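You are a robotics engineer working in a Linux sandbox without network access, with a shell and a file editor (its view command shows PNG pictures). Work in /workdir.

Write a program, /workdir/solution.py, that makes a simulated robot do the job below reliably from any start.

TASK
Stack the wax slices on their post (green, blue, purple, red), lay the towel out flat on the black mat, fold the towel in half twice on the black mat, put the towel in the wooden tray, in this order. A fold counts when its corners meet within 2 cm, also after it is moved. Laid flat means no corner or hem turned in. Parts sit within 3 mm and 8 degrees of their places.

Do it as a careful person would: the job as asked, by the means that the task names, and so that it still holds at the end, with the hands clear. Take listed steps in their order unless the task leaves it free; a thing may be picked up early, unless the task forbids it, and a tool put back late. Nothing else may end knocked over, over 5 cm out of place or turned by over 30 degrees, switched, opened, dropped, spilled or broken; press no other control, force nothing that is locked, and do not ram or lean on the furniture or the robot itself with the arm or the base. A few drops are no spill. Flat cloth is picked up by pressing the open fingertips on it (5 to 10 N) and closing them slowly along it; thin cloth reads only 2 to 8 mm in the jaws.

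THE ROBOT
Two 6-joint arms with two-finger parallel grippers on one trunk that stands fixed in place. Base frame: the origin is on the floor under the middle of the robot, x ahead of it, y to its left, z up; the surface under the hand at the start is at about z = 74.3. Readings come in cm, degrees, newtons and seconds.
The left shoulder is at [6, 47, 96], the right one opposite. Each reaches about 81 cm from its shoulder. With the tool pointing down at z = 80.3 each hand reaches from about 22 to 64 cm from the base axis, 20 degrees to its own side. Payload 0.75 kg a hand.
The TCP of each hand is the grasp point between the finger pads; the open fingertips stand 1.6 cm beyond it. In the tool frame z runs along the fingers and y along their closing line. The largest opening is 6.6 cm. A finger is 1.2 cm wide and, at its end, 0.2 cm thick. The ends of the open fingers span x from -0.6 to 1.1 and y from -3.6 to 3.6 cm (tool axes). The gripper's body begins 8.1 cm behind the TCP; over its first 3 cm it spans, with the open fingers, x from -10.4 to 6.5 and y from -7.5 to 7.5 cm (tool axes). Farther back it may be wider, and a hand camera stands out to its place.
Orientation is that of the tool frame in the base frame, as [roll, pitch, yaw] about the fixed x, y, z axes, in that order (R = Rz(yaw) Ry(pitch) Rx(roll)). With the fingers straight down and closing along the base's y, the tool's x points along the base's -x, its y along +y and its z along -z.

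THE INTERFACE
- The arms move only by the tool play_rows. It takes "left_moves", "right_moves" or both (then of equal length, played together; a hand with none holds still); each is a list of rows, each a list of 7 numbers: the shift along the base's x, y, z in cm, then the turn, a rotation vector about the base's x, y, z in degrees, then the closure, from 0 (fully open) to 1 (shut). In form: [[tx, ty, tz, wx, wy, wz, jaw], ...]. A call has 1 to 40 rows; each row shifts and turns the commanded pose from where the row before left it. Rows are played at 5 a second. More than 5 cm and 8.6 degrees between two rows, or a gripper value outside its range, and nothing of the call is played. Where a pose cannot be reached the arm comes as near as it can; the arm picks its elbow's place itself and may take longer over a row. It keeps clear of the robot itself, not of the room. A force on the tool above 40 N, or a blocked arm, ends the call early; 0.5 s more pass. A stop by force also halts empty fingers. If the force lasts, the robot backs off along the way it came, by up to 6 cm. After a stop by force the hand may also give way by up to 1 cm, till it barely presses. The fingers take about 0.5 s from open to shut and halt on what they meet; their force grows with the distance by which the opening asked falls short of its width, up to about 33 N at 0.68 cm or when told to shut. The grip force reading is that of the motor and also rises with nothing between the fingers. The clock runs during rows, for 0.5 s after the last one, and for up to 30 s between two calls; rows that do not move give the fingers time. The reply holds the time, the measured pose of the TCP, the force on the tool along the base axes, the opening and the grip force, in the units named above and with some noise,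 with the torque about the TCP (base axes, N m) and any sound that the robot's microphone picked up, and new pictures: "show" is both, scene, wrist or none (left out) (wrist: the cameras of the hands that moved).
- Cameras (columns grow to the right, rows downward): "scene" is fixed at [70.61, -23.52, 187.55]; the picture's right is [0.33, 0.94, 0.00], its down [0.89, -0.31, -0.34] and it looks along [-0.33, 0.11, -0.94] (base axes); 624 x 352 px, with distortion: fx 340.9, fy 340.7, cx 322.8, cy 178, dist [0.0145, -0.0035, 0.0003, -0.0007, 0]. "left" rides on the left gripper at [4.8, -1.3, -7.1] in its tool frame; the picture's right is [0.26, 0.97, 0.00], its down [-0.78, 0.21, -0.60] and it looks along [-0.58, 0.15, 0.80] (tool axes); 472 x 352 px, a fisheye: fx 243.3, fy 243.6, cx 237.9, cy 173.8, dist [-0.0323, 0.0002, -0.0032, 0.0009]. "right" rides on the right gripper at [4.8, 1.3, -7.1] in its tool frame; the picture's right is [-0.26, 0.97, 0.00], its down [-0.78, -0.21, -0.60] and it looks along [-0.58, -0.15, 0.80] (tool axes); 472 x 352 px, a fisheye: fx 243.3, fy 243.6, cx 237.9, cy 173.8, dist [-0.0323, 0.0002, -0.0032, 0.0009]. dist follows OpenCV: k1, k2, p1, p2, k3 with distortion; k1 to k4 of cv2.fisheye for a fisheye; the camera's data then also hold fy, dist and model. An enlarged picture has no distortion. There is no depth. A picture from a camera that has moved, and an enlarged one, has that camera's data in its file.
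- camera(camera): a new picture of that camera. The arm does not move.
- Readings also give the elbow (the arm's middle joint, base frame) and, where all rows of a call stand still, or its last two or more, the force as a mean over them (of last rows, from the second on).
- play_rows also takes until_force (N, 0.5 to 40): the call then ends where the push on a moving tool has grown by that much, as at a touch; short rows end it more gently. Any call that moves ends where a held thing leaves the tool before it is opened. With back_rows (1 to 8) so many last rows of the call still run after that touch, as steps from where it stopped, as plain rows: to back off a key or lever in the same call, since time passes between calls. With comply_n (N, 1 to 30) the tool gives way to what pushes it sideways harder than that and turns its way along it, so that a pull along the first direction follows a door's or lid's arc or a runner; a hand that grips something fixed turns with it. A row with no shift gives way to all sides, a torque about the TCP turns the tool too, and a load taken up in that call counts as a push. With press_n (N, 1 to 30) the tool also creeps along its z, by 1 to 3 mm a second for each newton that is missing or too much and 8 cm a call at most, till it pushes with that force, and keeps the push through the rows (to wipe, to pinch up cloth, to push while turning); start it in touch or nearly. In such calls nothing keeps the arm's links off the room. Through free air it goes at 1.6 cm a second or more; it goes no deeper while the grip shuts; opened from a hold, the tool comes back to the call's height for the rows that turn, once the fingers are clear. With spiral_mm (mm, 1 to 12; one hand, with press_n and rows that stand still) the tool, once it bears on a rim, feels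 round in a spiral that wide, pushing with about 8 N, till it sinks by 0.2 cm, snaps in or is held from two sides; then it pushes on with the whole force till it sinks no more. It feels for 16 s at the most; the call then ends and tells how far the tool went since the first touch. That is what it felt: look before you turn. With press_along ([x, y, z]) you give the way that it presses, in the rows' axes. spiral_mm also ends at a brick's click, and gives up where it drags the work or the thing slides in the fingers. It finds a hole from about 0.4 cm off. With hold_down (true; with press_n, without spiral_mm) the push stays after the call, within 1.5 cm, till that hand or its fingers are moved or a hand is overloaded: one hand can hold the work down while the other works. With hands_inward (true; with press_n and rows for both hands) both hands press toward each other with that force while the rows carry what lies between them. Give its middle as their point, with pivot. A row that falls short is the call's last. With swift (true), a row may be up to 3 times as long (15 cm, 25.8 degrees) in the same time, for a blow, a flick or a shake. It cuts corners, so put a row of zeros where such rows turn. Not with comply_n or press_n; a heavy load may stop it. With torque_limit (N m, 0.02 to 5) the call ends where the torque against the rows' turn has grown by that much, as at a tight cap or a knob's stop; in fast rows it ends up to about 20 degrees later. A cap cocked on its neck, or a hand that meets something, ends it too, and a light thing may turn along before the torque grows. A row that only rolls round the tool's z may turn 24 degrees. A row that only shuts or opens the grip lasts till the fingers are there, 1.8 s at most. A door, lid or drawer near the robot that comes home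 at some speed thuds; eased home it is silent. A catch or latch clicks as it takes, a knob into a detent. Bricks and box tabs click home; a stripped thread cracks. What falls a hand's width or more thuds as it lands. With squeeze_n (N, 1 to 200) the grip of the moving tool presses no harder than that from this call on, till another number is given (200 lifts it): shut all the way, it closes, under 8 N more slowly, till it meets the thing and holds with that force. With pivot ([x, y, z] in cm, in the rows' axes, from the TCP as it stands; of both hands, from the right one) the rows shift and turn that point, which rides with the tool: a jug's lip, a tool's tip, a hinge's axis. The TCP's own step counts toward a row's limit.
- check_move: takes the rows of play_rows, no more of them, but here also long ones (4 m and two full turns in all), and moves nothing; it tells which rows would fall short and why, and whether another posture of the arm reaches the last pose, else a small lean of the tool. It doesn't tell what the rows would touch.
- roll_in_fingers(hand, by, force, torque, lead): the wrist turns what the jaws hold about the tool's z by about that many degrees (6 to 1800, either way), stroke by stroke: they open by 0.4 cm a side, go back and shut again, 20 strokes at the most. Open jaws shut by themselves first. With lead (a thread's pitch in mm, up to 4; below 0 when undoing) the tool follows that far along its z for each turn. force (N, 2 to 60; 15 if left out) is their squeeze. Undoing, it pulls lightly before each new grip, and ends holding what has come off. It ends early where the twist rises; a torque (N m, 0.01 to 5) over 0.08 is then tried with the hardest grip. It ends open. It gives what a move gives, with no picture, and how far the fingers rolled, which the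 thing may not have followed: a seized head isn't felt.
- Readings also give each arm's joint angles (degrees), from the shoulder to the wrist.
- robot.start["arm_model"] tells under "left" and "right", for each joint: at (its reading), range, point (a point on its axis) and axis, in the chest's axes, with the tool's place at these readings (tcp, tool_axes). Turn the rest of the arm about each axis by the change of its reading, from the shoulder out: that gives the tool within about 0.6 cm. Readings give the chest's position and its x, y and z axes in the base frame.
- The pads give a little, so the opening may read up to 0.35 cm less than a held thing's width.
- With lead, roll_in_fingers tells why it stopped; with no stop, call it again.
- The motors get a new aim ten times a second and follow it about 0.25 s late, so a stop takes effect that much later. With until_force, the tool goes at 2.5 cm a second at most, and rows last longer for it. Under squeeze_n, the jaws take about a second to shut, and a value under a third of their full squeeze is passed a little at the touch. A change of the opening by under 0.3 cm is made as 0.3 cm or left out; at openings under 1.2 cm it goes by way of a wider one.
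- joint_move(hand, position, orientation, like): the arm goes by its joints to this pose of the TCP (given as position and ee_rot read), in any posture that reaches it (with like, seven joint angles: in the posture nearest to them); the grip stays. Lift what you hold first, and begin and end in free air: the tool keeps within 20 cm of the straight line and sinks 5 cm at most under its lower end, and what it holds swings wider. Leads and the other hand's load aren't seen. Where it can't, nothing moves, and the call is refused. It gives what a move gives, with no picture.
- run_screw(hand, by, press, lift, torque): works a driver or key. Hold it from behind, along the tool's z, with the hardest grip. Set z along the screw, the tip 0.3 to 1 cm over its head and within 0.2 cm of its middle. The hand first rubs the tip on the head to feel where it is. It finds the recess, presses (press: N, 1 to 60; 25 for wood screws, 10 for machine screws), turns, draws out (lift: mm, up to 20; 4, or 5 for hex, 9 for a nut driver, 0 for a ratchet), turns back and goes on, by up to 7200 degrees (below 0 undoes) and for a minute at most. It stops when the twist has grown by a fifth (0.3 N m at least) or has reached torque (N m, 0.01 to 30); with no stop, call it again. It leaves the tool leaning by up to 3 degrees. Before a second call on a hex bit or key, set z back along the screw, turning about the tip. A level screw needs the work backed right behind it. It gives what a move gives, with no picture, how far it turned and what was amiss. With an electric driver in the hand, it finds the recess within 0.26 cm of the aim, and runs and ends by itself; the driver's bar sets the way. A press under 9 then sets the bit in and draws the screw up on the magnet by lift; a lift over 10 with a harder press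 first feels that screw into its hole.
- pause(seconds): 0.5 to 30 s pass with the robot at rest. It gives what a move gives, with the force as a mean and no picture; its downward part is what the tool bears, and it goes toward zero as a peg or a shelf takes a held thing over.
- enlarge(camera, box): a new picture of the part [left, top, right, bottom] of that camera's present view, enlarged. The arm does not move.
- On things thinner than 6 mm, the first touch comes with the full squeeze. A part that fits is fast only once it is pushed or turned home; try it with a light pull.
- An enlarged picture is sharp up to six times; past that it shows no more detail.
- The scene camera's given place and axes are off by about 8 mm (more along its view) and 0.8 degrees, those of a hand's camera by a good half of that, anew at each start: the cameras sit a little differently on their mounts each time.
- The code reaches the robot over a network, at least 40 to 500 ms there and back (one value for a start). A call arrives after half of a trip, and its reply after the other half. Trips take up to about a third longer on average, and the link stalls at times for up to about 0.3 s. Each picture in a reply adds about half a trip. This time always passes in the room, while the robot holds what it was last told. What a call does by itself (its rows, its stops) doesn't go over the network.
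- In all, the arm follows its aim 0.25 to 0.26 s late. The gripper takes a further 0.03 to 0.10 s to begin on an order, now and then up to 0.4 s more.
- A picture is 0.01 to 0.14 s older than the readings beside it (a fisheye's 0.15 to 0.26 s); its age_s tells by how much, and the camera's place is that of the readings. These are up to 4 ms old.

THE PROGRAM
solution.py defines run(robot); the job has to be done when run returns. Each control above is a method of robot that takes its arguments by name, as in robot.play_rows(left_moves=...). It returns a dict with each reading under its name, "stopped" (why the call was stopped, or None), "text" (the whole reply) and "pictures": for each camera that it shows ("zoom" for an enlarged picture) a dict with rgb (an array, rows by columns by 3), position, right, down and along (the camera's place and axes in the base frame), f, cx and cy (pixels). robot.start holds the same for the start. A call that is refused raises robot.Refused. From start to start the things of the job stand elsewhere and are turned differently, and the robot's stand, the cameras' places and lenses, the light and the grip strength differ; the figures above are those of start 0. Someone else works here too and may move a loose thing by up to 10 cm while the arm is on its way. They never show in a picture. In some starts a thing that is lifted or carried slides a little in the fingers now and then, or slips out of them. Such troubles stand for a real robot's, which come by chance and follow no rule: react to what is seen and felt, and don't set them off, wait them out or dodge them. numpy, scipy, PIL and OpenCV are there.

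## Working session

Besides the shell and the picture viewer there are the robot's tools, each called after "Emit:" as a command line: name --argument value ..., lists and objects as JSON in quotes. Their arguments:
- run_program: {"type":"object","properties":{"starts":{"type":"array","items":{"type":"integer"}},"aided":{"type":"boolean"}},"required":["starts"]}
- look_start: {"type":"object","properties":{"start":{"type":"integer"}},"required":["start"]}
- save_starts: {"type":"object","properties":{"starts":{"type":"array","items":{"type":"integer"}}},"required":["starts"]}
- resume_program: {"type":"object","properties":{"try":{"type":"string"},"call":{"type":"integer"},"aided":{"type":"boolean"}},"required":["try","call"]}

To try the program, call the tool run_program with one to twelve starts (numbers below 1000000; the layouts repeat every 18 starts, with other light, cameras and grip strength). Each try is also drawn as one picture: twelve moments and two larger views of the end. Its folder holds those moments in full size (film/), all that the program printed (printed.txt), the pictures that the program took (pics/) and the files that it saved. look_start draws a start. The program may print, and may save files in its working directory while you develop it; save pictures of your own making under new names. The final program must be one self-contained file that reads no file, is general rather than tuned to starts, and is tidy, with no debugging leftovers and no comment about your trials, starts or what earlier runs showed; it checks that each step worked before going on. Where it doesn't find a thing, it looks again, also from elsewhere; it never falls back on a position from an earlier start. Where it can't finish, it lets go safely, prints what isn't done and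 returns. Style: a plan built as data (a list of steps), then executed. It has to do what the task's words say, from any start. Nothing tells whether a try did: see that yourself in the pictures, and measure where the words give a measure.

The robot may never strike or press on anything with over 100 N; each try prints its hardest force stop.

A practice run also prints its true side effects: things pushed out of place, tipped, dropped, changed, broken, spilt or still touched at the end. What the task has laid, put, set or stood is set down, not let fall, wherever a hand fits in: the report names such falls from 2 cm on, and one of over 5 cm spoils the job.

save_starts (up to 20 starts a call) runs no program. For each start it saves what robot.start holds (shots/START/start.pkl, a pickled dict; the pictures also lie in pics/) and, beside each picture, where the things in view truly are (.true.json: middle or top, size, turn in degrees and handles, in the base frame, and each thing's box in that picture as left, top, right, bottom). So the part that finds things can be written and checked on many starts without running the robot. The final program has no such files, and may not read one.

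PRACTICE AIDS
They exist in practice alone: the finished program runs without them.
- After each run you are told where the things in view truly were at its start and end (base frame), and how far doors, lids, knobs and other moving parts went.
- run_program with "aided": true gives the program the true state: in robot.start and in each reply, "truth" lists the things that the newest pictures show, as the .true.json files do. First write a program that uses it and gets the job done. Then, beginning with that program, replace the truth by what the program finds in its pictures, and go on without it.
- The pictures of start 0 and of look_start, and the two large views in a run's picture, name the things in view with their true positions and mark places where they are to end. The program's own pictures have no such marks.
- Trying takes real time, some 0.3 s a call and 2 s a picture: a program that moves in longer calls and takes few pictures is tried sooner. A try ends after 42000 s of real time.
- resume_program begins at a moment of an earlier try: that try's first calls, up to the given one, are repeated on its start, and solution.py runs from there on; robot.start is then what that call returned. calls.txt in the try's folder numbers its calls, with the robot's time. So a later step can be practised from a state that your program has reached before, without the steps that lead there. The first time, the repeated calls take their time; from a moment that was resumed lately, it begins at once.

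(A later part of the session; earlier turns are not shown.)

View /workdir/dev/m.png

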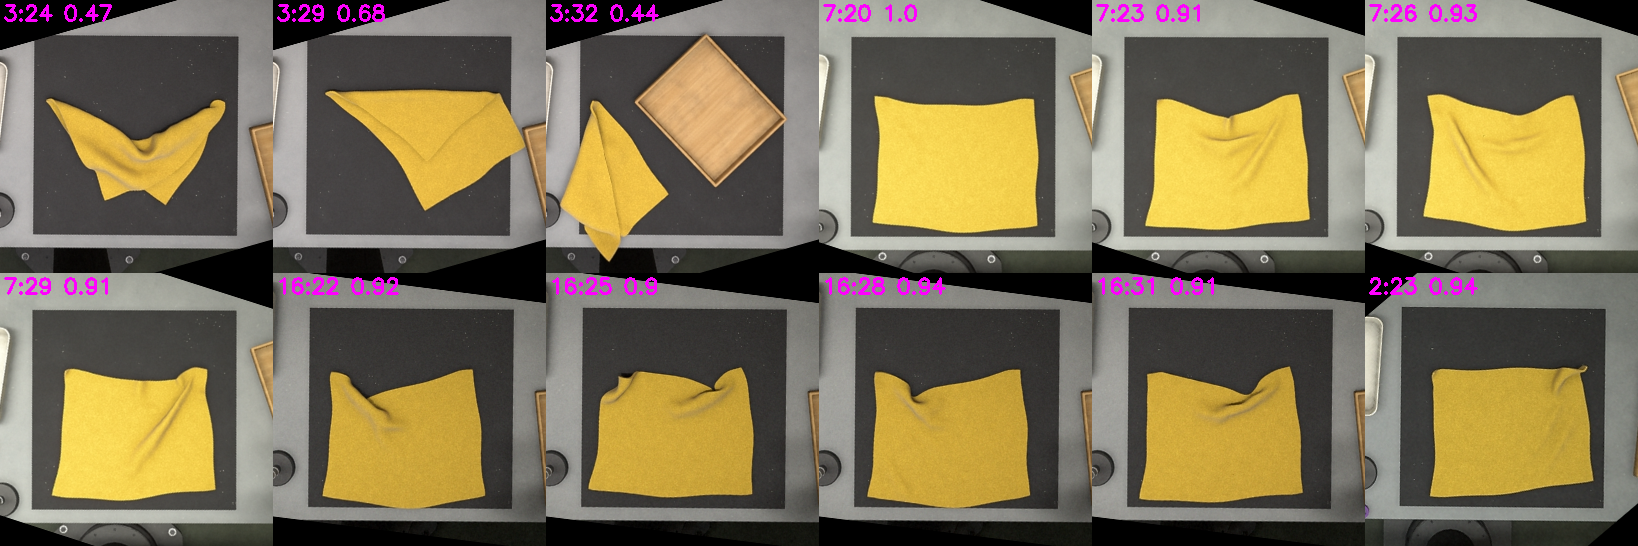

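```bash
cd /workdir && ls . src dev && wc -l src/* && cat src/a_geom.py src/b_arms.py
```

```text
.:
__pycache__
dev
pics
runs
shots
solution.py
src
start0

dev:
build.sh
camerr.py
col.py
dbg.py
dbgmove.py
e1.py
e10.py
e2.py
e3.py
e4.py
e5.py
e6.py
e7.py
e8.py
e9.py
f1.py
fitmodel.py
fric.py
keys.py
lays.py
lib.py
m.png
m0.png
m1.png
mkkeys.py
mkresume.py
mock.py
mont.py
pin.py
pnp.pkl
pnp.py
resume.py
show.py
show2.py
src_010
src_011
sum.py
t_mat.py
t_out.py
tips.py

src:
a_geom.py
b_arms.py
c_calib.py
e_outline.py
f_towel.py
  146 src/a_geom.py
  300 src/b_arms.py
  147 src/c_calib.py
   97 src/e_outline.py
  409 src/f_towel.py
 1099 total
import copy
import itertools
import math
import re
from collections import namedtuple

import cv2
import numpy as np
from scipy import ndimage
from scipy.optimize import least_squares
from scipy.spatial.transform import Rotation

UP = np.array([0.0, 0.0, 1.0])


# ---------------------------------------------------------------- geometry

def unit(v):
    v = np.asarray(v, float)
    return v / max(np.linalg.norm(v), 1e-9)


def length(v):
    return float(np.linalg.norm(v))


def at_height(p, z):
    return np.array([p[0], p[1], z], float)


def heading(degrees):
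    return np.array([math.cos(math.radians(degrees)), math.sin(math.radians(degrees))])


def bearing(v):
    return math.degrees(math.atan2(v[1], v[0]))


def wrap(degrees, period=360.0):
    return (degrees + period / 2) % period - period / 2


def turn(vector):
    """Rotation matrix of a rotation vector in degrees."""
    return Rotation.from_rotvec(np.asarray(vector, float), degrees=True).as_matrix()


def turn_vector(matrix):
    return Rotation.from_matrix(matrix).as_rotvec(degrees=True)


class View:
    """A picture with its camera; axes holds right, down and along as columns."""

    def __init__(self, picture):
        self.rgb = np.asarray(picture["rgb"], np.uint8)
        self.position = np.array(picture["position"], float)
        axes = np.column_stack([picture["right"], picture["down"], picture["along"]])
        self.axes = Rotation.from_matrix(axes).as_matrix()
        self.focal = np.array([picture["f"], picture.get("fy", picture["f"])], float)
        self.centre = np.array([picture["cx"], picture["cy"]], float)
        self.model = picture.get("model")
        self.dist = np.array(picture.get("dist", []), float)

    def project(self, points):
        """Pixels of base-frame points."""
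        p = (np.asarray(points, float) - self.position) @ self.axes
        if self.model == "fisheye":
            r = np.maximum(np.hypot(p[..., 0], p[..., 1]), 1e-9)
            t = np.arctan2(r, p[..., 2])
            bent = t * (1 + sum(k * t ** (2 * i + 2) for i, k in enumerate(self.dist)))
            xy = p[..., :2] * (bent / r)[..., None]
        else:
            xy = p[..., :2] / np.maximum(p[..., 2:], 1e-3)
            if self.dist.size:
                k1, k2, p1, p2, k3 = self.dist
                x, y = np.moveaxis(np.clip(xy, -1.6, 1.6), -1, 0)
                s = x * x + y * y
                gain = 1 + s * (k1 + s * (k2 + s * k3))
                xy = np.stack([x * gain + 2 * p1 * x * y + p2 * (s + 2 * x * x),
                               y * gain + p1 * (s + 2 * y * y) + 2 * p2 * x * y], -1)
        return xy * self.focal + self.centre

    def rays(self, pixels):
        """Unit directions in the base frame through pixels."""
        pixels = np.asarray(pixels, float)
        xy = ((pixels - self.centre) / self.focal).reshape(-1, 2)
        if self.model == "fisheye":
            bent = np.maximum(np.hypot(*xy.T), 1e-9)
            t = bent.copy()
            for _ in range(8):
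                t = bent / (1 + sum(k * t ** (2 * i + 2) for i, k in enumerate(self.dist)))
            d = np.column_stack([xy * (np.sin(t) / bent)[:, None], np.cos(t)])
        else:
            if self.dist.size:
                xy = cv2.undistortPoints(xy[:, None], np.eye(3), self.dist)[:, 0]
            d = np.column_stack([xy, np.ones(len(xy))])
            d /= np.linalg.norm(d, axis=1, keepdims=True)
        return (d @ self.axes.T).reshape(pixels.shape[:-1] + (3,))

    def on_level(self, pixels, z):
        """Where the rays through pixels meet the level plane at height z."""
        d = self.rays(pixels)
        return self.position + d * ((z - self.position[2]) / np.minimum(d[..., 2:], -1e-3))

    def moved(self, change):
        """The same picture with its camera shifted (cm) and turned (degrees) by change[:3], change[3:]."""
        view = copy.copy(self)
        view.position, view.axes = self.position + change[:3], turn(change[3:]) @ self.axes
        return view


def sample(image, pixels):
    """Image values at a two-dimensional array of pixels; zero outside the image."""
    return cv2.remap(image, np.asarray(pixels, np.float32), None, cv2.INTER_LINEAR)


class TopView:
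    """A picture redrawn on a level plane: rows run along the base's x, columns along its y."""

    def __init__(self, view, low, high, z, cell):
        self.low, self.z, self.cell = np.array(low[:2], float), z, cell
        x, y = np.meshgrid(np.arange(low[0], high[0], cell), np.arange(low[1], high[1], cell), indexing="ij")
        self.xy = np.stack([x, y], -1)
        self.pixels = view.project(np.stack([x, y, np.full_like(x, z)], -1))
        self.rgb = sample(view.rgb, self.pixels)
        self.seen = sample(np.ones(view.rgb.shape[:2], np.float32), self.pixels) > 0.99


class Rectangle:
    """A level rectangle; size[0] is measured along the bearing `yaw`."""

    def __init__(self, middle, size, yaw):
        self.middle, self.size, self.yaw = np.array(middle[:2], float), np.array(size, float), yaw
        self.axes = np.array([heading(yaw), heading(yaw + 90)])
        self.corners = self.point(np.array([[-1, -1], [1, -1], [1, 1], [-1, 1]]) * self.size / 2)

    def point(self, local):
        return self.middle + np.asarray(local, float) @ self.axes

    def local(self, points):
        return (np.asarray(points, float)[..., :2] - self.middle) @ self.axes.T

    def outside(self, points):
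        """How far points lie outside the rectangle; below zero inside."""
        return (np.abs(self.local(points)) - self.size / 2).max(-1)


# ---------------------------------------------------------------- arms

FULL_OPENING = 6.6
FINGERTIPS = np.array([0.3, 0.0, 1.6])      # the middle between the fingertips, in the tool frame
HAND_BOXES = np.array([[[-1.2, -3.5, -4.0], [1.2, 3.5, 0.0]],          # from FINGERTIPS, in the tool frame
                       [[-2.8, -5.5, -9.7], [2.8, 5.5, -4.0]],
                       [[-10.7, -7.5, -15.0], [6.5, 7.5, -8.7]]])
MAX_ROWS = 40
SPARE_REACH = 1.5


def tool_axes(facing, lean=0.0):
    """Fingers down, closing square to the bearing `facing`, their tips swung toward it by `lean`."""
    return turn(UP * facing) @ turn([0, -lean, 0]) @ np.diag([-1.0, 1.0, -1.0])


class Pose:
    """Place of the middle between the fingertips, axes of the tool and opening of the jaws."""

    def __init__(self, place, axes, opening):
        self.place, self.axes, self.opening = np.array(place, float), axes, opening

    @property
    def tcp(self):
        return self.place - self.axes @ FINGERTIPS

    @property
    def facing(self):
        return bearing(self.axes[:, 1]) - 90

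    def but(self, place=None, axes=None, opening=None, shift=(0, 0, 0)):
        return Pose((self.place if place is None else np.array(place, float)) + shift,
                    self.axes if axes is None else axes,
                    self.opening if opening is None else opening)

    def moved(self, change):
        return self.but(shift=change[:3], axes=turn(change[3:]) @ self.axes)

    def tipped(self, toward, angle):
        """The pose with the fingers swung toward a level direction."""
        return self.but(axes=turn(angle * np.cross(at_height(toward, 0), UP)) @ self.axes)

    def backed(self, distance):
        return self.but(shift=-distance * self.axes[:, 2])

    def clearance(self, points):
        """The least distance from the hand to any of the points."""
        local = ((points - self.place) @ self.axes)[:, None]
        return np.maximum(HAND_BOXES[:, 0] - local, local - HAND_BOXES[:, 1]).max(-1).min()

    def change_from(self, other):
        return np.r_[self.place - other.place, turn_vector(self.axes @ other.axes.T)]


class Arm:
    """One arm: its build, the errors of its readings, and what it was last told."""

    def __init__(self, name, start):
        self.name, self.side = name, 1 if name == "left" else -1
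        model = start["arm_model"][name]
        points = np.array(model["point"], float)
        self.shoulder = points[1] + start["chest position"]
        self.upper, self.fore = length(points[3] - points[1]), length(points[5] - points[3])
        self.tool = length(model["tcp"] - points[5])
        self.joint_errors, self.camera_error = np.zeros(6), np.zeros(3)
        self.update(start)
        camera = View(start["pictures"][name])
        self.camera_place = (camera.position - self.reading.place) @ self.reading.axes
        self.camera_axes = self.reading.axes.T @ camera.axes
        self.command = self.reading.but(opening=FULL_OPENING)

    def update(self, reply):
        axes = Rotation.from_euler("xyz", reply[self.name + "_ee_rot"], degrees=True).as_matrix()
        self.reading = Pose(reply[self.name + "_position"] + axes @ FINGERTIPS, axes,
                            reply[self.name + "_opening"])
        self.force = np.array(reply[self.name + "_wrist_force"], float)

    @property
    def pose(self):
        """Where the fingertips are."""
        return self.to_true(self.reading)

    @property
    def aim(self):
        """Where the fingertips were told to be."""
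        return self.to_true(self.command)

    def take_up_lag(self):
        """Counts further moves from where the hand has really got to."""
        self.command = self.reading.but(opening=self.command.opening)

    def to_true(self, pose):
        return pose.moved(self.jacobian(pose) @ self.joint_errors)

    def to_reading(self, pose):
        guess = pose.moved(-self.jacobian(pose) @ self.joint_errors)
        return pose.moved(-self.jacobian(guess) @ self.joint_errors)

    def outward(self, place):
        """Bearing from the shoulder to a place."""
        return bearing(np.asarray(place[:2]) - self.shoulder[:2])

    def swing(self, pose):
        """How far the hand is turned about the vertical against the arm."""
        return wrap(pose.facing - self.outward(pose.place))

    def wrist(self, pose):
        return pose.tcp - self.tool * pose.axes[:, 2]

    def elbow(self, wrist):
        reach = wrist - self.shoulder
        spread = (self.upper ** 2 + reach @ reach - self.fore ** 2) / (2 * self.upper * length(reach))
        rise = math.asin(unit(reach)[2]) + math.acos(min(spread, 1))
        return self.shoulder + self.upper * (math.cos(rise) * unit(at_height(reach, 0)) + math.sin(rise) * UP)

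    def spare_reach(self, pose):
        """How much farther from the shoulder the wrist could go at its height."""
        reach = self.wrist(pose) - self.shoulder
        lowest = math.radians(10)
        if reach[2] > (self.upper + self.fore) * math.sin(lowest):
            limit = math.sqrt(max((self.upper + self.fore) ** 2 - reach[2] ** 2, 0))
        else:
            drop = self.upper * math.sin(lowest) - reach[2]
            limit = self.upper * math.cos(lowest) + math.sqrt(max(self.fore ** 2 - drop ** 2, 0))
        return limit - length(reach[:2])

    def strain(self, pose, spare=SPARE_REACH):
        """Zero for an easy pose; grows toward a stretched arm, a straight wrist and the last joint's ends."""
        pose = pose.moved(-self.jacobian(pose) @ self.joint_errors)
        wrist, (_, closing, along) = self.wrist(pose), pose.axes.T
        forearm = unit(wrist - self.elbow(wrist))
        hinge = np.cross(forearm, along)
        bend = bearing([forearm @ along, length(hinge)])
        droop = math.degrees(math.asin(np.clip(hinge @ unit(np.cross(UP, forearm)), -1, 1)))
        roll = self.swing(pose) + wrap(bearing([hinge @ closing, np.cross(closing, hinge) @ along]) - self.swing(pose))
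        return (max(spare - self.spare_reach(pose), 0) + max(17 - bend, 4 - droop, 0) / 4
                + max(abs(roll) - 160, abs(self.swing(pose)) - 160, 0) / 8)

    def reaching(self, place, opening, facing=None, lean=0.0, most=90.0, spare=2.5):
        """The pose at a place whose lean is the nearest to `lean` that the arm takes with ease."""
        facing = self.outward(place) if facing is None else facing
        leans = sorted(np.arange(0, max(most, lean) + 1, 2.0), key=lambda angle: abs(angle - lean))
        return self.easiest((Pose(place, tool_axes(facing, angle), opening) for angle in leans), spare)

    def within_reach(self, pose, spare):
        """The pose, tipped from or toward the shoulder as far as it takes to reach it."""
        out = heading(self.outward(pose.place))
        return self.easiest((pose.tipped(out, angle) for angle in sorted(range(-40, 41, 2), key=abs)), spare)

    def easiest(self, poses, spare):
        """The first of the poses that is no strain, else the one that is the least."""
        strains = {}
        for pose in poses:
            strains[pose] = self.strain(pose, spare)
            if strains[pose] == 0:
                break
        return min(strains, key=strains.get)

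    def viewing(self, point, distance, swing=0.0, lean=0):
        """A pose in which the hand's camera has a point at that distance in the free part of its picture."""
        sight = self.camera_place + distance * unit([-0.22, 0, 1])
        turns = (tool_axes(self.outward(point) + swing, angle)
                 for angle in sorted(range(0, 70, 2), key=lambda angle: abs(angle - lean)))
        return self.easiest((Pose(point - axes @ sight, axes, FULL_OPENING) for axes in turns), 3.0)

    def jacobian(self, pose):
        """Shift (cm) and turn (degrees) of the fingertips for one degree of each joint."""
        wrist = self.wrist(pose)
        elbow = self.elbow(wrist)
        across, forearm, along = unit(np.cross(UP, wrist - self.shoulder)), unit(wrist - elbow), pose.axes[:, 2]
        axes = np.array([UP, across, across, forearm, unit(np.cross(forearm, along) + 0.05 * across), along])
        points = np.array([self.shoulder, self.shoulder, elbow, wrist, wrist, wrist])
        return np.vstack([np.radians(np.cross(axes, pose.place - points)).T, axes.T])

    def reading_at(self, view):
        """The reading of the fingertips that belongs to an uncorrected picture of the hand's camera."""
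        axes = view.axes @ self.camera_axes.T
        return Pose(view.position - axes @ self.camera_place, axes, self.reading.opening)

    def camera_at(self, view, pose):
        """A picture with its camera put where it is when the fingertips have the given pose."""
        view = copy.copy(view)
        view.position = pose.place + pose.axes @ (self.camera_place + self.camera_error)
        view.axes = pose.axes @ self.camera_axes
        return view


class Leg:
    """A straight move between two poses that turns the wrist the way its range allows."""

    def __init__(self, arm, start, end):
        self.start, self.end = start, end
        self.spin = UP * (arm.swing(end) - arm.swing(start) + arm.outward(end.place) - arm.outward(start.place))
        self.tip = turn_vector(turn(-self.spin) @ end.axes @ start.axes.T)

    def rows(self, step, spin):
        return max(math.ceil(max(length(self.end.place - self.start.place) / step,
                                 length(self.spin + self.tip) / spin) - 0.01), 1)

    def at(self, part):
        return self.end.but(shift=(part - 1) * (self.end.place - self.start.place),
                            axes=turn(part * self.spin) @ turn(part * self.tip) @ self.start.axes)


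def cut_into_rows(paths, step, spin, spare):
    """The arms' paths, brought within reach, in steps of at most so many centimetres and degrees."""
    tracks = {arm: [arm.aim] for arm in paths}
    for goals in zip(*paths.values()):
        legs = [Leg(arm, tracks[arm][-1], arm.within_reach(goal, spare)) for arm, goal in zip(paths, goals)]
        count = max(leg.rows(step, spin) for leg in legs)
        for track, leg in zip(tracks.values(), legs):
            track += [leg.at(row / count) for row in range(1, count + 1)]
    return {arm: track[1:] for arm, track in tracks.items()}


def fell_short(reply):
    """The number of the row at which a move ended out of reach, or 0."""
    found = re.search(r"out of reach.*?row (\d+)", reply["text"])
    return int(found[1]) if found else 0


class Rig:
    """The robot: plays waypoints as rows and takes pictures with corrected cameras."""

    def __init__(self, robot):
        self.robot = robot
        self.arms = self.left, self.right = Arm("left", robot.start), Arm("right", robot.start)
        self.lenses = {name: View(picture) for name, picture in robot.start["pictures"].items()}
        self.scene_error = np.zeros(6)
        self.mat = None
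        self.obstacles = {}

    def follow(self, paths, step=4.0, spin=7.5, **options):
        """Moves arms through equally long lists of poses; returns why it stopped early, or None."""
        spare = SPARE_REACH
        paths = cut_into_rows(paths, step, spin, spare)
        while any(paths.values()):
            paths = cut_into_rows(paths, 4.7, 8.0, spare)
            reply = self.play({arm: [arm.to_reading(pose) for pose in path[:MAX_ROWS]]
                               for arm, path in paths.items()}, **options)
            short_row = fell_short(reply)
            spare += 1.5 * bool(short_row)
            if reply["stopped"] or spare > 5:
                return reply["stopped"] or "out of reach"
            paths = {arm: path[short_row:] or path[-1:] if short_row else path[MAX_ROWS:]
                     for arm, path in paths.items()}
        return None

    def other(self, arm):
        return self.arms[arm is self.left]

    def clearance(self, pose):
        return min((pose.clearance(points) for points in self.obstacles.values()), default=math.inf)

    def easiest(self, arm, poses):
        """The first of the poses that is no strain and has room, else the one that comes nearest to that."""
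        flaws = {}
        for pose in poses:
            flaws[pose] = arm.strain(pose) + max(1.5 - min(self.clearance(pose.backed(d)) for d in (0, 5)), 0)
            if flaws[pose] == 0:
                break
        return min(flaws, key=flaws.get)

    def go(self, arm, *poses, **options):
        return self.follow({arm: poses}, **options)

    def play(self, commands, **options):
        rows = {}
        for arm, poses in commands.items():
            rows[arm.name + "_moves"] = [
                [*map(float, b.tcp - a.tcp), *map(float, b.change_from(a)[3:]),
                 float(np.clip(1 - b.opening / FULL_OPENING, 0, 1))]
                for a, b in zip([arm.command, *poses], poses)]
        reply = self.robot.play_rows(**rows, **options)
        self.reply = reply
        stopped = reply["stopped"] or fell_short(reply)
        for arm in self.arms:
            arm.update(reply)
        for arm, poses in commands.items():
            arm.command = arm.reading.but(opening=poses[-1].opening) if stopped else poses[-1]
        return reply

    def look(self, arm=None, at=None):
        """A picture of an arm's camera or the scene camera, enlarged round the points `at` if given."""
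        name = arm.name if arm else "scene"
        if at is None:
            view = View(self.robot.camera(camera=name)["pictures"][name])
        else:
            lens = self.lenses[name]
            lens = arm.camera_at(lens, arm.pose) if arm else lens.moved(self.scene_error)
            pixels, size = lens.project(np.reshape(at, (-1, 3))), np.array(lens.rgb.shape[1::-1])
            low = np.clip(pixels.min(0), 0, size - 40)
            box = [*map(int, low), *map(int, np.clip(pixels.max(0), low + 40, size))]
            view = View(self.robot.enlarge(camera=name, box=box)["pictures"]["zoom"])
        if arm is None:
            return view.moved(self.scene_error)
        arm.reading = arm.reading_at(view)
        return arm.camera_at(view, arm.pose)
```

```bash
cd /workdir && cat src/f_towel.py
```

```text
# ---------------------------------------------------------------- handling cloth

TOUCH = 0.3         # how much higher than the surface the fingertips read when they stand on it

# how far inside the border the inner finger lands, opening, tilt toward the cloth, push (N),
# and how far the hand slides inward for each centimetre that a finger closes
Style = namedtuple("Style", "bite opening tilt press slide")
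ONE_LAYER = (Style(2.9, 4.0, 5, 8, 0.9), Style(3.6, 5.2, 10, 10, 0.9), Style(4.8, 6.4, 5, 8, 0.5))
TWO_LAYERS = (Style(2.8, 4.0, 12, 8, 1.0), Style(3.0, 4.6, 12, 10, 1.0))
FOUR_LAYERS = (Style(4.0, 6.2, 30, 4, 1.0), Style(4.6, 6.6, 24, 7, 1.0))


def holds_cloth(arm):
    return arm.command.opening == 0 and 0.06 < arm.reading.opening


def park(rig, arms=None):
    """Takes the hands up and out of the scene camera's way."""
    rig.follow({arm: [arm.aim.but(place=at_height(arm.aim.place, max(arm.aim.place[2], 89))), rest_pose(arm)]
                for arm in arms or rig.arms if length(arm.aim.place - rest_pose(arm).place) > 2}, step=4.5)


def look_at_mat(rig):
    """The outline of the towel on and round the mat, or None."""
    low, high = rig.mat.middle - 29, rig.mat.middle + 29
    view = rig.look(at=[at_height(corner, MAT_TOP) for corner in Rectangle(rig.mat.middle, (48, 52), 0).corners])
    return towel_in(view, low, high, CLOTH_TOP)


class Pinch:
    """A pinch of the cloth at a spot of its border; pose is None where the arm cannot make it."""

    def __init__(self, rig, arm, spot, inward, facing, styles=ONE_LAYER, at_corner=True):
        self.rig, self.arm, self.spot, self.inward, self.facing = rig, arm, spot, inward, facing
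        self.styles, self.at_corner = styles, at_corner
        self.plan(styles[0])

    def plan(self, style):
        """Chooses the pose, best one that closes straight inward and faces as wished."""
        self.style, self.cost, self.pose = style, math.inf, None
        half = style.opening / 2 * heading(style.tilt)
        for skew, way in itertools.product(sorted(range(-60, 61, 10), key=abs)[:13 if self.at_corner else 3], (-90, 90)):
            along = heading(bearing(self.inward) + skew)
            cost = (skew / 45) ** 2 + (wrap(bearing(along) + way - self.facing) / 150) ** 2
            if cost >= self.cost:
                continue
            place = at_height(self.spot + style.bite * unit(self.inward + 0.6 * along) - half[0] * along,
                              MAT_TOP + TOUCH + max(half[1], 0.25))
            poses = (Pose(place, tool_axes(bearing(along) + way, lean), style.opening).tipped(along, style.tilt)
                     for lean in sorted(range(-20, 43, 2), key=abs))
            pose = self.arm.easiest(poses, 2.5)
            cost += 2 * (1 + pose.axes[2, 2])
            if (cost < self.cost and self.arm.strain(pose) == 0
                    and min(self.rig.clearance(pose.backed(d)) for d in (0, 4, 8)) > 1.5):
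                self.cost, self.pose, self.along = cost, pose, along

    def correct(self, view):
        """Moves the pinch to where the hand's camera sees the spot; tells whether it is still there."""
        towel = towel_in(view, self.spot - 8, self.spot + 8, CLOTH_TOP, 0.08, 2.7)
        spot = towel and (towel.corner_like if self.at_corner else towel.edge_like)(self.spot, self.inward, 2.5)
        print("CORRECT", self.arm.name, self.spot, spot)
        if spot is not None:
            self.spot, self.pose = spot, self.pose.but(shift=at_height(spot - self.spot, 0))
        return spot is not None or bool(towel and towel.edge_like(self.spot, self.inward, 2.0) is not None)


def hover(rig, poses, height=8.0):
    """Brings the hands to rest over their poses, coming from above; tells whether they got there."""
    stopped = rig.follow({arm: [pose.backed(height).but(shift=lift * UP) for lift in (5, 0, 0)]
                          for arm, pose in poses.items()}, step=4.5)
    for arm in poses:
        arm.take_up_lag()
    return not stopped


def touch_down(rig, poses):
    """Sets the open fingertips down lightly."""
    rig.follow({arm: [pose.but(shift=1.8 * UP)] * 2 for arm, pose in poses.items()}, step=2.5)
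    for arm in poses:
        arm.take_up_lag()
    rig.follow({arm: [pose.but(shift=-0.5 * UP)] for arm, pose in poses.items()}, step=1.2)


def closing(pose, slide):
    """Poses that shut the jaws slowly; the lower finger keeps its height and the hand slides as given."""
    openings = [pose.opening] * 2 + [*np.linspace(pose.opening, 1.3, 7)[1:], 0, 0, 0]
    way = at_height(slide, -abs(pose.axes[2, 1]))
    return [pose.but(opening=opening, shift=(pose.opening - opening) / 2 * way) for opening in openings]


def shut_and_lift(rig, slides, press):
    """Shuts the fingers on the cloth and lifts it a little; returns where the hands shut."""
    rig.follow({arm: closing(arm.aim, slide) for arm, slide in slides.items()},
               press_n=press, press_along=[0, 0, -1], squeeze_n=200)
    places = {arm: arm.pose.place[:2] for arm in slides}
    rig.follow({arm: [arm.aim.but(shift=4.5 * UP)] for arm in slides}, step=1.5)
    for arm in slides:
        arm.take_up_lag()
    return places


def pick(rig, *pinches):
    """Makes the pinches, in their next style where one misses; tells whether all hold."""
    for attempt, style in enumerate(pinches[0].styles):
        for pinch in pinches:
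            pinch.plan(style)
        if not (all(pinch.pose for pinch in pinches) and hover(rig, {pinch.arm: pinch.pose for pinch in pinches})
                and all(pinch.correct(rig.look(pinch.arm)) for pinch in pinches)):
            return False
        touch_down(rig, {pinch.arm: pinch.pose for pinch in pinches})
        for pinch in pinches:
            pinch.hold = pinch.arm.pose.place[:2] + style.opening / 2 * heading(style.tilt)[0] * pinch.along
        places = shut_and_lift(rig, {pinch.arm: style.slide * heading(style.tilt)[0] * pinch.along for pinch in pinches}, style.press)
        for pinch in pinches:
            print("HOLD", attempt, pinch.arm.name, pinch.hold - pinch.spot, places[pinch.arm] - pinch.spot, pinch.arm.reading.opening)
        pinches = [pinch for pinch in pinches if not holds_cloth(pinch.arm)]
        if not pinches:
            return True
    return False


def release_pose(rig, arm, place, facing, inward, best_tilt=28):
    """The pose at a place in which held cloth best leans outward, so that its border falls that way."""
    def drawback(angles):
        swing, lean, tilt = angles
        return (swing / 25) ** 2 + (lean / 25) ** 2 + ((best_tilt - tilt) / 20) ** 2

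    choices = itertools.product((-24, -12, 0, 12, 24), range(-40, 41, 8), range(best_tilt, -36, -7))
    poses = (Pose(place, tool_axes(facing + swing, lean), 0).tipped(inward, tilt)
             for swing, lean, tilt in sorted(choices, key=drawback))
    return rig.easiest(arm, poses)


def set_down(rig, poses, widest=FULL_OPENING):
    """Lowers held cloth onto the poses and lets go; the lower finger keeps its height as it opens."""
    for arm in poses:
        arm.take_up_lag()
    rig.follow({arm: [pose, pose] for arm, pose in poses.items()}, step=1.3)
    paths = {arm: [pose.but(opening=opening, shift=(0.5 + opening / 2 * abs(pose.axes[2, 1])) * UP)
                   for opening in (*np.linspace(1.8, widest, 4), widest)] for arm, pose in poses.items()}
    rig.follow({arm: [*path, path[-1].backed(3), path[-1].backed(4).but(shift=5 * UP)]
                for arm, path in paths.items()}, step=2)


def let_go(rig):
    """Lowers what the hands hold to the table and opens them."""
    for arm in rig.arms:
        if holds_cloth(arm):
            rig.go(arm, arm.reaching(at_height(arm.pose.place, CLOTH_TOP + 3), 0, arm.pose.facing, most=45), step=3)
    rig.follow({arm: [arm.aim.but(opening=FULL_OPENING)] * 2 for arm in rig.arms})
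    park(rig)


# ---------------------------------------------------------------- laying the towel flat

def near_edge(rig):
    return rig.mat.middle[0] - MAT_SIZE[0] / 2


def middle_line(rig):
    """The y, as nearly between the arms as can be, on which the towel's length fits on the mat."""
    return np.clip(-10, rig.mat.middle[1] - 2.2, rig.mat.middle[1] + 2.2)


def pick_from_heap(rig, attempt):
    """Pinches the towel with one hand where it lies bunched, near its border."""
    heap = towel_in(rig.look(), (10, -70), (100, 90), 76.5, 0.4)
    if heap is None:
        raise Failure("the towel is not to be seen")
    arm = rig.left if heap.box.middle[1] > 0 else rig.right
    rig.go(arm, *[arm.viewing(at_height(heap.box.middle, 76.5), 36)] * 4, step=4.5)
    heap = towel_in(rig.look(arm), heap.box.middle - 28, heap.box.middle + 28, 76.5, 0.2)
    if heap is None:
        return
    inner = Rectangle(heap.box.middle, np.maximum(heap.box.size - 6.5 - 1.5 * (attempt % 4), 0.5), heap.box.yaw)
    wish = min(inner.corners, key=lambda corner: length(corner - arm.shoulder[:2]))
    spots = sorted((wish + step for step in itertools.product(range(-16, 17), repeat=2)),
                   key=lambda spot: length(spot - wish) + 10 * max(2.6 - heap.depth(spot), 0))
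    pose = rig.easiest(arm, (arm.reaching(at_height(spot, CLOTH_TOP), 3.8, bearing(inner.middle - wish), most=30)
                             for spot in spots[:150]))
    if hover(rig, {arm: pose}):
        touch_down(rig, {arm: pose})
        shut_and_lift(rig, {arm: np.zeros(2)}, 7)


def trail(rig, arm):
    """Lets the towel hang from one hand and draws it over the mat; returns the way it was drawn, or None."""
    here, near = arm.pose.place, near_edge(rig)
    start = np.array([near + 7, -arm.side * 17 + 0.3 * rig.mat.middle[1], MAT_TOP + 45])
    end = np.array([near + 21, arm.side * 17 + 0.6 * rig.mat.middle[1], MAT_TOP + 15])
    way = [arm.reaching(at_height(here, max(here[2], 98)), 0, lean=20), arm.reaching(at_height(here, 126), 0, lean=50),
           arm.reaching([min(here[0], near + 26), rig.mat.middle[1] / 2, 125], 0, lean=50),
           *[arm.reaching(start, 0, lean=40)] * 3, arm.reaching(end, 0, lean=20)]
    return None if rig.go(arm, *way, step=3.8) else unit((end - start)[:2])


def pick_tail(rig, holder, arm):
    """Pinches the end of the towel that trails behind the holding hand; tells whether both hands hold."""
    park(rig, [arm])
    drawn = trail(rig, holder)
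    towel = drawn is not None and look_at_mat(rig)
    if not towel or not towel.corners:
        return False
    pinches = {corner: Pinch(rig, arm, corner.place, corner.inward, -arm.side * 20) for corner in towel.corners}
    tail = min(pinches, key=lambda corner: pinches[corner].cost + corner.place @ drawn - 5 * corner.neatness)
    return pick(rig, pinches[tail]) and holds_cloth(holder)


def pair_merit(a, b):
    """How likely two tips are the ends of one of the towel's edges, best of a long one."""
    span, way = length(b.place - a.place), unit(b.place - a.place)
    merit = 1.2 * math.exp(-((span - TOWEL_LENGTH + 1) / 6) ** 2) + span / 100
    for corner, toward in ((a, way), (b, -way)):
        off = min(abs(wrap(bearing(edge) - bearing(toward))) for edge in corner.edges)
        merit += corner.neatness * (0.6 + math.exp(-(off / 22) ** 2)) + (150 - corner.angle) / 300
    return merit


def choose_pair(rig, towel):
    """Pinch poses for both hands at the two most promising tips of the towel, or None."""
    best, choice = -math.inf, None
    for a in towel.corners:
        for b in towel.corners:
            across = a.place - b.place
            if length(across) < 20 or abs(wrap(bearing(across) - 90)) > 100 or pair_merit(a, b) < best:
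                continue
            pinches = [Pinch(rig, arm, corner.place, corner.inward, bearing(across) - 90 - arm.side * 80)
                       for arm, corner in zip(rig.arms, (a, b))]
            merit = pair_merit(a, b) - 0.12 * sum(pinch.cost for pinch in pinches)
            if merit > best:
                best, choice = merit, pinches
    return choice


def abreast(rig, waypoints):
    """Paths of both hands through (x, height over the mat, distance between the hands, turn toward each other)."""
    return {arm: [arm.reaching([x, middle_line(rig) + arm.side * span / 2, MAT_TOP + height], 0, -arm.side * facing,
                               lean=min(height, 20)) for x, height, span, facing in waypoints] for arm in rig.arms}


def hand_span(rig):
    return length(rig.left.pose.place - rig.right.pose.place)


def stretch(rig):
    """Holds the towel up between both hands and draws it taut; tells whether they hold it well apart."""
    near, span = near_edge(rig), max(hand_span(rig) - 4, 17)
    x = np.clip((rig.left.pose.place[0] + rig.right.pose.place[0]) / 2, near + 6, near + 18)
    paths = abreast(rig, [(x, 30, span - 1, 80), (near + 5, 35, span - 1, 80), (near + 5, 35, span + 1, 80)])
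    if rig.follow({arm: [arm.aim.but(shift=5 * UP), *path] for arm, path in paths.items()}):
        return False
    rig.follow(abreast(rig, [(near + 5, 35, 43, 80)]), step=0.5, until_force=6)
    print("TAUT", hand_span(rig))
    return all(map(holds_cloth, rig.arms)) and hand_span(rig) > TOWEL_WIDTH + 0.5


def lay(rig):
    """Drags the towel that hangs between the hands over the table's edge onto the mat."""
    near, span = near_edge(rig), min(hand_span(rig) - 0.5, 37)
    end = near + TOWEL_WIDTH + 1.2
    if not rig.follow(abreast(rig, [(near - 6, 31, span, 80), (near - 6, 28, span, 80), (near + 7, 19, span, 75),
                                    (end - 7, 7, span, 55), (end - 1.5, 3, span, 45)]), step=3):
        set_down(rig, {arm: release_pose(rig, arm, pose.place, pose.facing, heading(-arm.side * 135))
                       for arm, (pose,) in abreast(rig, [(end, 1.1, span, 45)]).items()})


def lies_flat(rig, towel):
    """Whether the outline is the whole towel's, with four square corners, all on the mat."""
    corners = [corner for corner in towel.corners if corner.neatness > 0.2]
    print("FLAT?", towel.box.size, towel.box.yaw, towel.area, [(c.place, round(c.neatness, 2)) for c in towel.corners])
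    return (len(corners) == 4 and towel.area > 0.935 * TOWEL_LENGTH * TOWEL_WIDTH and abs(towel.box.yaw) > 75
            and rig.mat.outside(towel.points).max() < 0)


def lay_flat(rig):
    """Takes the towel up by ever better tips and lays it down again till it lies flat."""
    better, pair_missed, heap_picks = rig.left, False, itertools.count()
    for _ in range(36):
        holding = [arm for arm in rig.arms if holds_cloth(arm)]
        if len(holding) == 2:
            if stretch(rig):
                lay(rig)
            elif all(map(holds_cloth, rig.arms)):
                other = rig.other(better)
                rig.go(other, *[other.aim.but(opening=FULL_OPENING)] * 3)
        elif holding:
            better = rig.other(holding[0])
            if not pick_tail(rig, holding[0], better):
                let_go(rig)
        else:
            park(rig)
            towel = look_at_mat(rig)
            if towel and lies_flat(rig, towel):
                return towel
            spread = towel and towel.area > 400 and rig.mat.outside(towel.box.middle) < 0
            pair = spread and not pair_missed and choose_pair(rig, towel)
            pair_missed = pair and not pick(rig, *pair)
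            if not pair:
                pick_from_heap(rig, next(heap_picks))
    raise Failure("the towel does not lie flat")


# ---------------------------------------------------------------- folding

def own_corners(towel):
    """The tips at the corners of a rectangular outline along y: far right, far left, near left, near right."""
    box = Rectangle(towel.box.middle, towel.box.size, 90 + wrap(towel.box.yaw - 90, 180))
    return [min(towel.corners, key=lambda tip: length(tip.place - corner)) for corner in box.corners]


def mirrored(offset, inward, onto):
    """What becomes of an offset from a corner when the corner is turned over onto another."""
    return length(offset) * heading(bearing(onto) + bearing(inward) - bearing(offset))


def first_fold(rig, towel):
    far_right, far_left, near_left, near_right = own_corners(towel)
    targets = {Pinch(rig, arm, a.place, a.inward, -arm.side * 45): b
               for arm, a, b in ((rig.left, far_left, near_left), (rig.right, far_right, near_right))}
    if not all(pinch.pose for pinch in targets) or not pick(rig, *targets):
        return False
    span = hand_span(rig)

    def goals(places):
        left, right = (place + 0.9 * mirrored(pinch.hold - pinch.spot, pinch.inward, target.inward)
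                       for place, (pinch, target) in zip(places, targets.items()))
        right = left + unit(right - left) * min(length(right - left) - 1.0, span - 0.3)
        poses = {}
        for place, (pinch, target) in zip((left, right), targets.items()):
            inward = mirrored(pinch.along, pinch.inward, target.inward)
            facing = bearing(inward) + bearing(pinch.along) - pinch.pose.facing
            poses[pinch.arm] = release_pose(rig, pinch.arm, at_height(place, MAT_TOP + 1.6), facing, inward)
        return poses

    places = [target.place + [0.6, 0] for target in targets.values()]
    rig.follow({arm: [Leg(arm, arm.aim, goal).at(part).but(shift=height * UP)
                      for part, height in ((0.2, 4), (0.5, 8), (0.75, 5.5), (0.88, 2.5), (0.88, 2.5))]
                for arm, goal in goals(places).items()}, step=2)
    for i, (pinch, target) in enumerate(targets.items()):
        below = towel_in(rig.look(pinch.arm), target.place - 8, target.place + 8, CLOTH_TOP, 0.08, 2.2)
        seen = below and below.corner_like(target.place, target.inward, 2.0)
        print("TARGET", target.place, seen)
        if seen is not None:
            places[i] = seen
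    set_down(rig, goals(places))
    return True


def second_fold(rig, towel):
    """Takes both layers of the strip's right end by their middle and lays them on its left end."""
    arm = rig.right
    far_right, far_left, near_left, near_right = (corner.place for corner in own_corners(towel))
    start, goal = (far_right + near_right) / 2, (far_left + near_left) / 2
    way = unit(goal - start)
    pinch = Pinch(rig, arm, start, way, 0, TWO_LAYERS, at_corner=False)
    if not pick(rig, pinch):
        return False
    rig.look(arm)
    if not 0.35 < arm.reading.opening < 0.56:
        set_down(rig, {arm: release_pose(rig, arm, at_height(pinch.hold - 0.5 * way, MAT_TOP + 1.3), pinch.pose.facing, way)})
        return False
    upright = Pose(pinch.pose.place, tool_axes(pinch.pose.facing, 8), 0)
    drag = next(d for d in range(30) if not arm.strain(upright.but(place=at_height(goal - (2 + d) * way, MAT_TOP + 2.3))))
    print("DRAG", drag)
    if drag:
        rig.go(arm, arm.aim.but(place=at_height(start - (drag - 4.5) * way, MAT_TOP + 5.5)), step=2)
        towel = look_at_mat(rig)
        goal = np.mean([min((c.place for c in towel.corners), key=lambda p: length(p - corner + drag * way))
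                        for corner in (far_left, near_left)], 0)
    rig.go(arm, *[upright.but(place=at_height(goal - back * way, MAT_TOP + height))
                  for back, height in ((27, 9.5), (18, 12), (11, 9), (7, 5.5), (7, 5.5))], step=2)
    below = towel_in(rig.look(arm), goal - 10, goal + 10, CLOTH_TOP, 0.08, 2.2)
    seen = below and below.edge_like(goal, -way, 2.5)
    print("TARGET", goal, seen)
    goal = (goal if seen is None else seen) + 0.8 * mirrored(pinch.hold - pinch.spot, way, -way)
    set_down(rig, {arm: release_pose(rig, arm, at_height(goal, MAT_TOP + 2.3), pinch.pose.facing, -way, 14)})
    return True


def put_in_tray(rig, towel):
    """Drags the folded towel by its closed end over the rim, so that its layers keep their places."""
    arm = rig.right
    tray = tray_in(rig.look(), rig.mat).box
    print("TRAY", tray.middle, tray.size, tray.yaw)
    rig.go(arm, *[arm.viewing(at_height(tray.middle, TRAY_RIM), 36)] * 4)
    tray = tray_in(rig.look(arm), rig.mat).box
    print("TRAY", tray.middle, tray.size, tray.yaw)
    far_right, far_left, near_left, near_right = (corner.place for corner in own_corners(towel))
    closed, loose = (far_right + near_right) / 2, (far_left + near_left) / 2
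    pinch = Pinch(rig, arm, closed, unit(loose - closed), 0, FOUR_LAYERS, at_corner=False)
    if not pick(rig, pinch):
        return False
    rig.look(arm)
    way = heading(tray.yaw - 90)
    start = arm.pose.place[:2]
    end = tray.point([np.clip(tray.local(start)[0], -2, 2), 0]) + 6.6 * way
    lead = length(end - start)
    guides = np.array([start, start - 0.15 * lead * pinch.along, end - 0.6 * lead * way, end])
    track = np.array([[(1 - t) ** 3, 3 * t * (1 - t) ** 2, 3 * t * t * (1 - t), t ** 3] for t in np.linspace(0, 1, 12)]) @ guides
    poses = [Pose(at_height(place, TRAY_RIM + 2.6), tool_axes(bearing(ahead) + 90), 0).tipped(-unit(ahead), pinch.style.tilt)
             for place, ahead in zip(track, np.gradient(track, axis=0))]
    rig.go(arm, *poses[1:7], step=1.8)
    rig.look(arm)
    rig.go(arm, *poses[7:], step=1.8)
    rig.look(arm)
    set_down(rig, {arm: poses[-1].but(place=at_height(end, TRAY_FLOOR + 1.6))}, 4.6)
    return True
```

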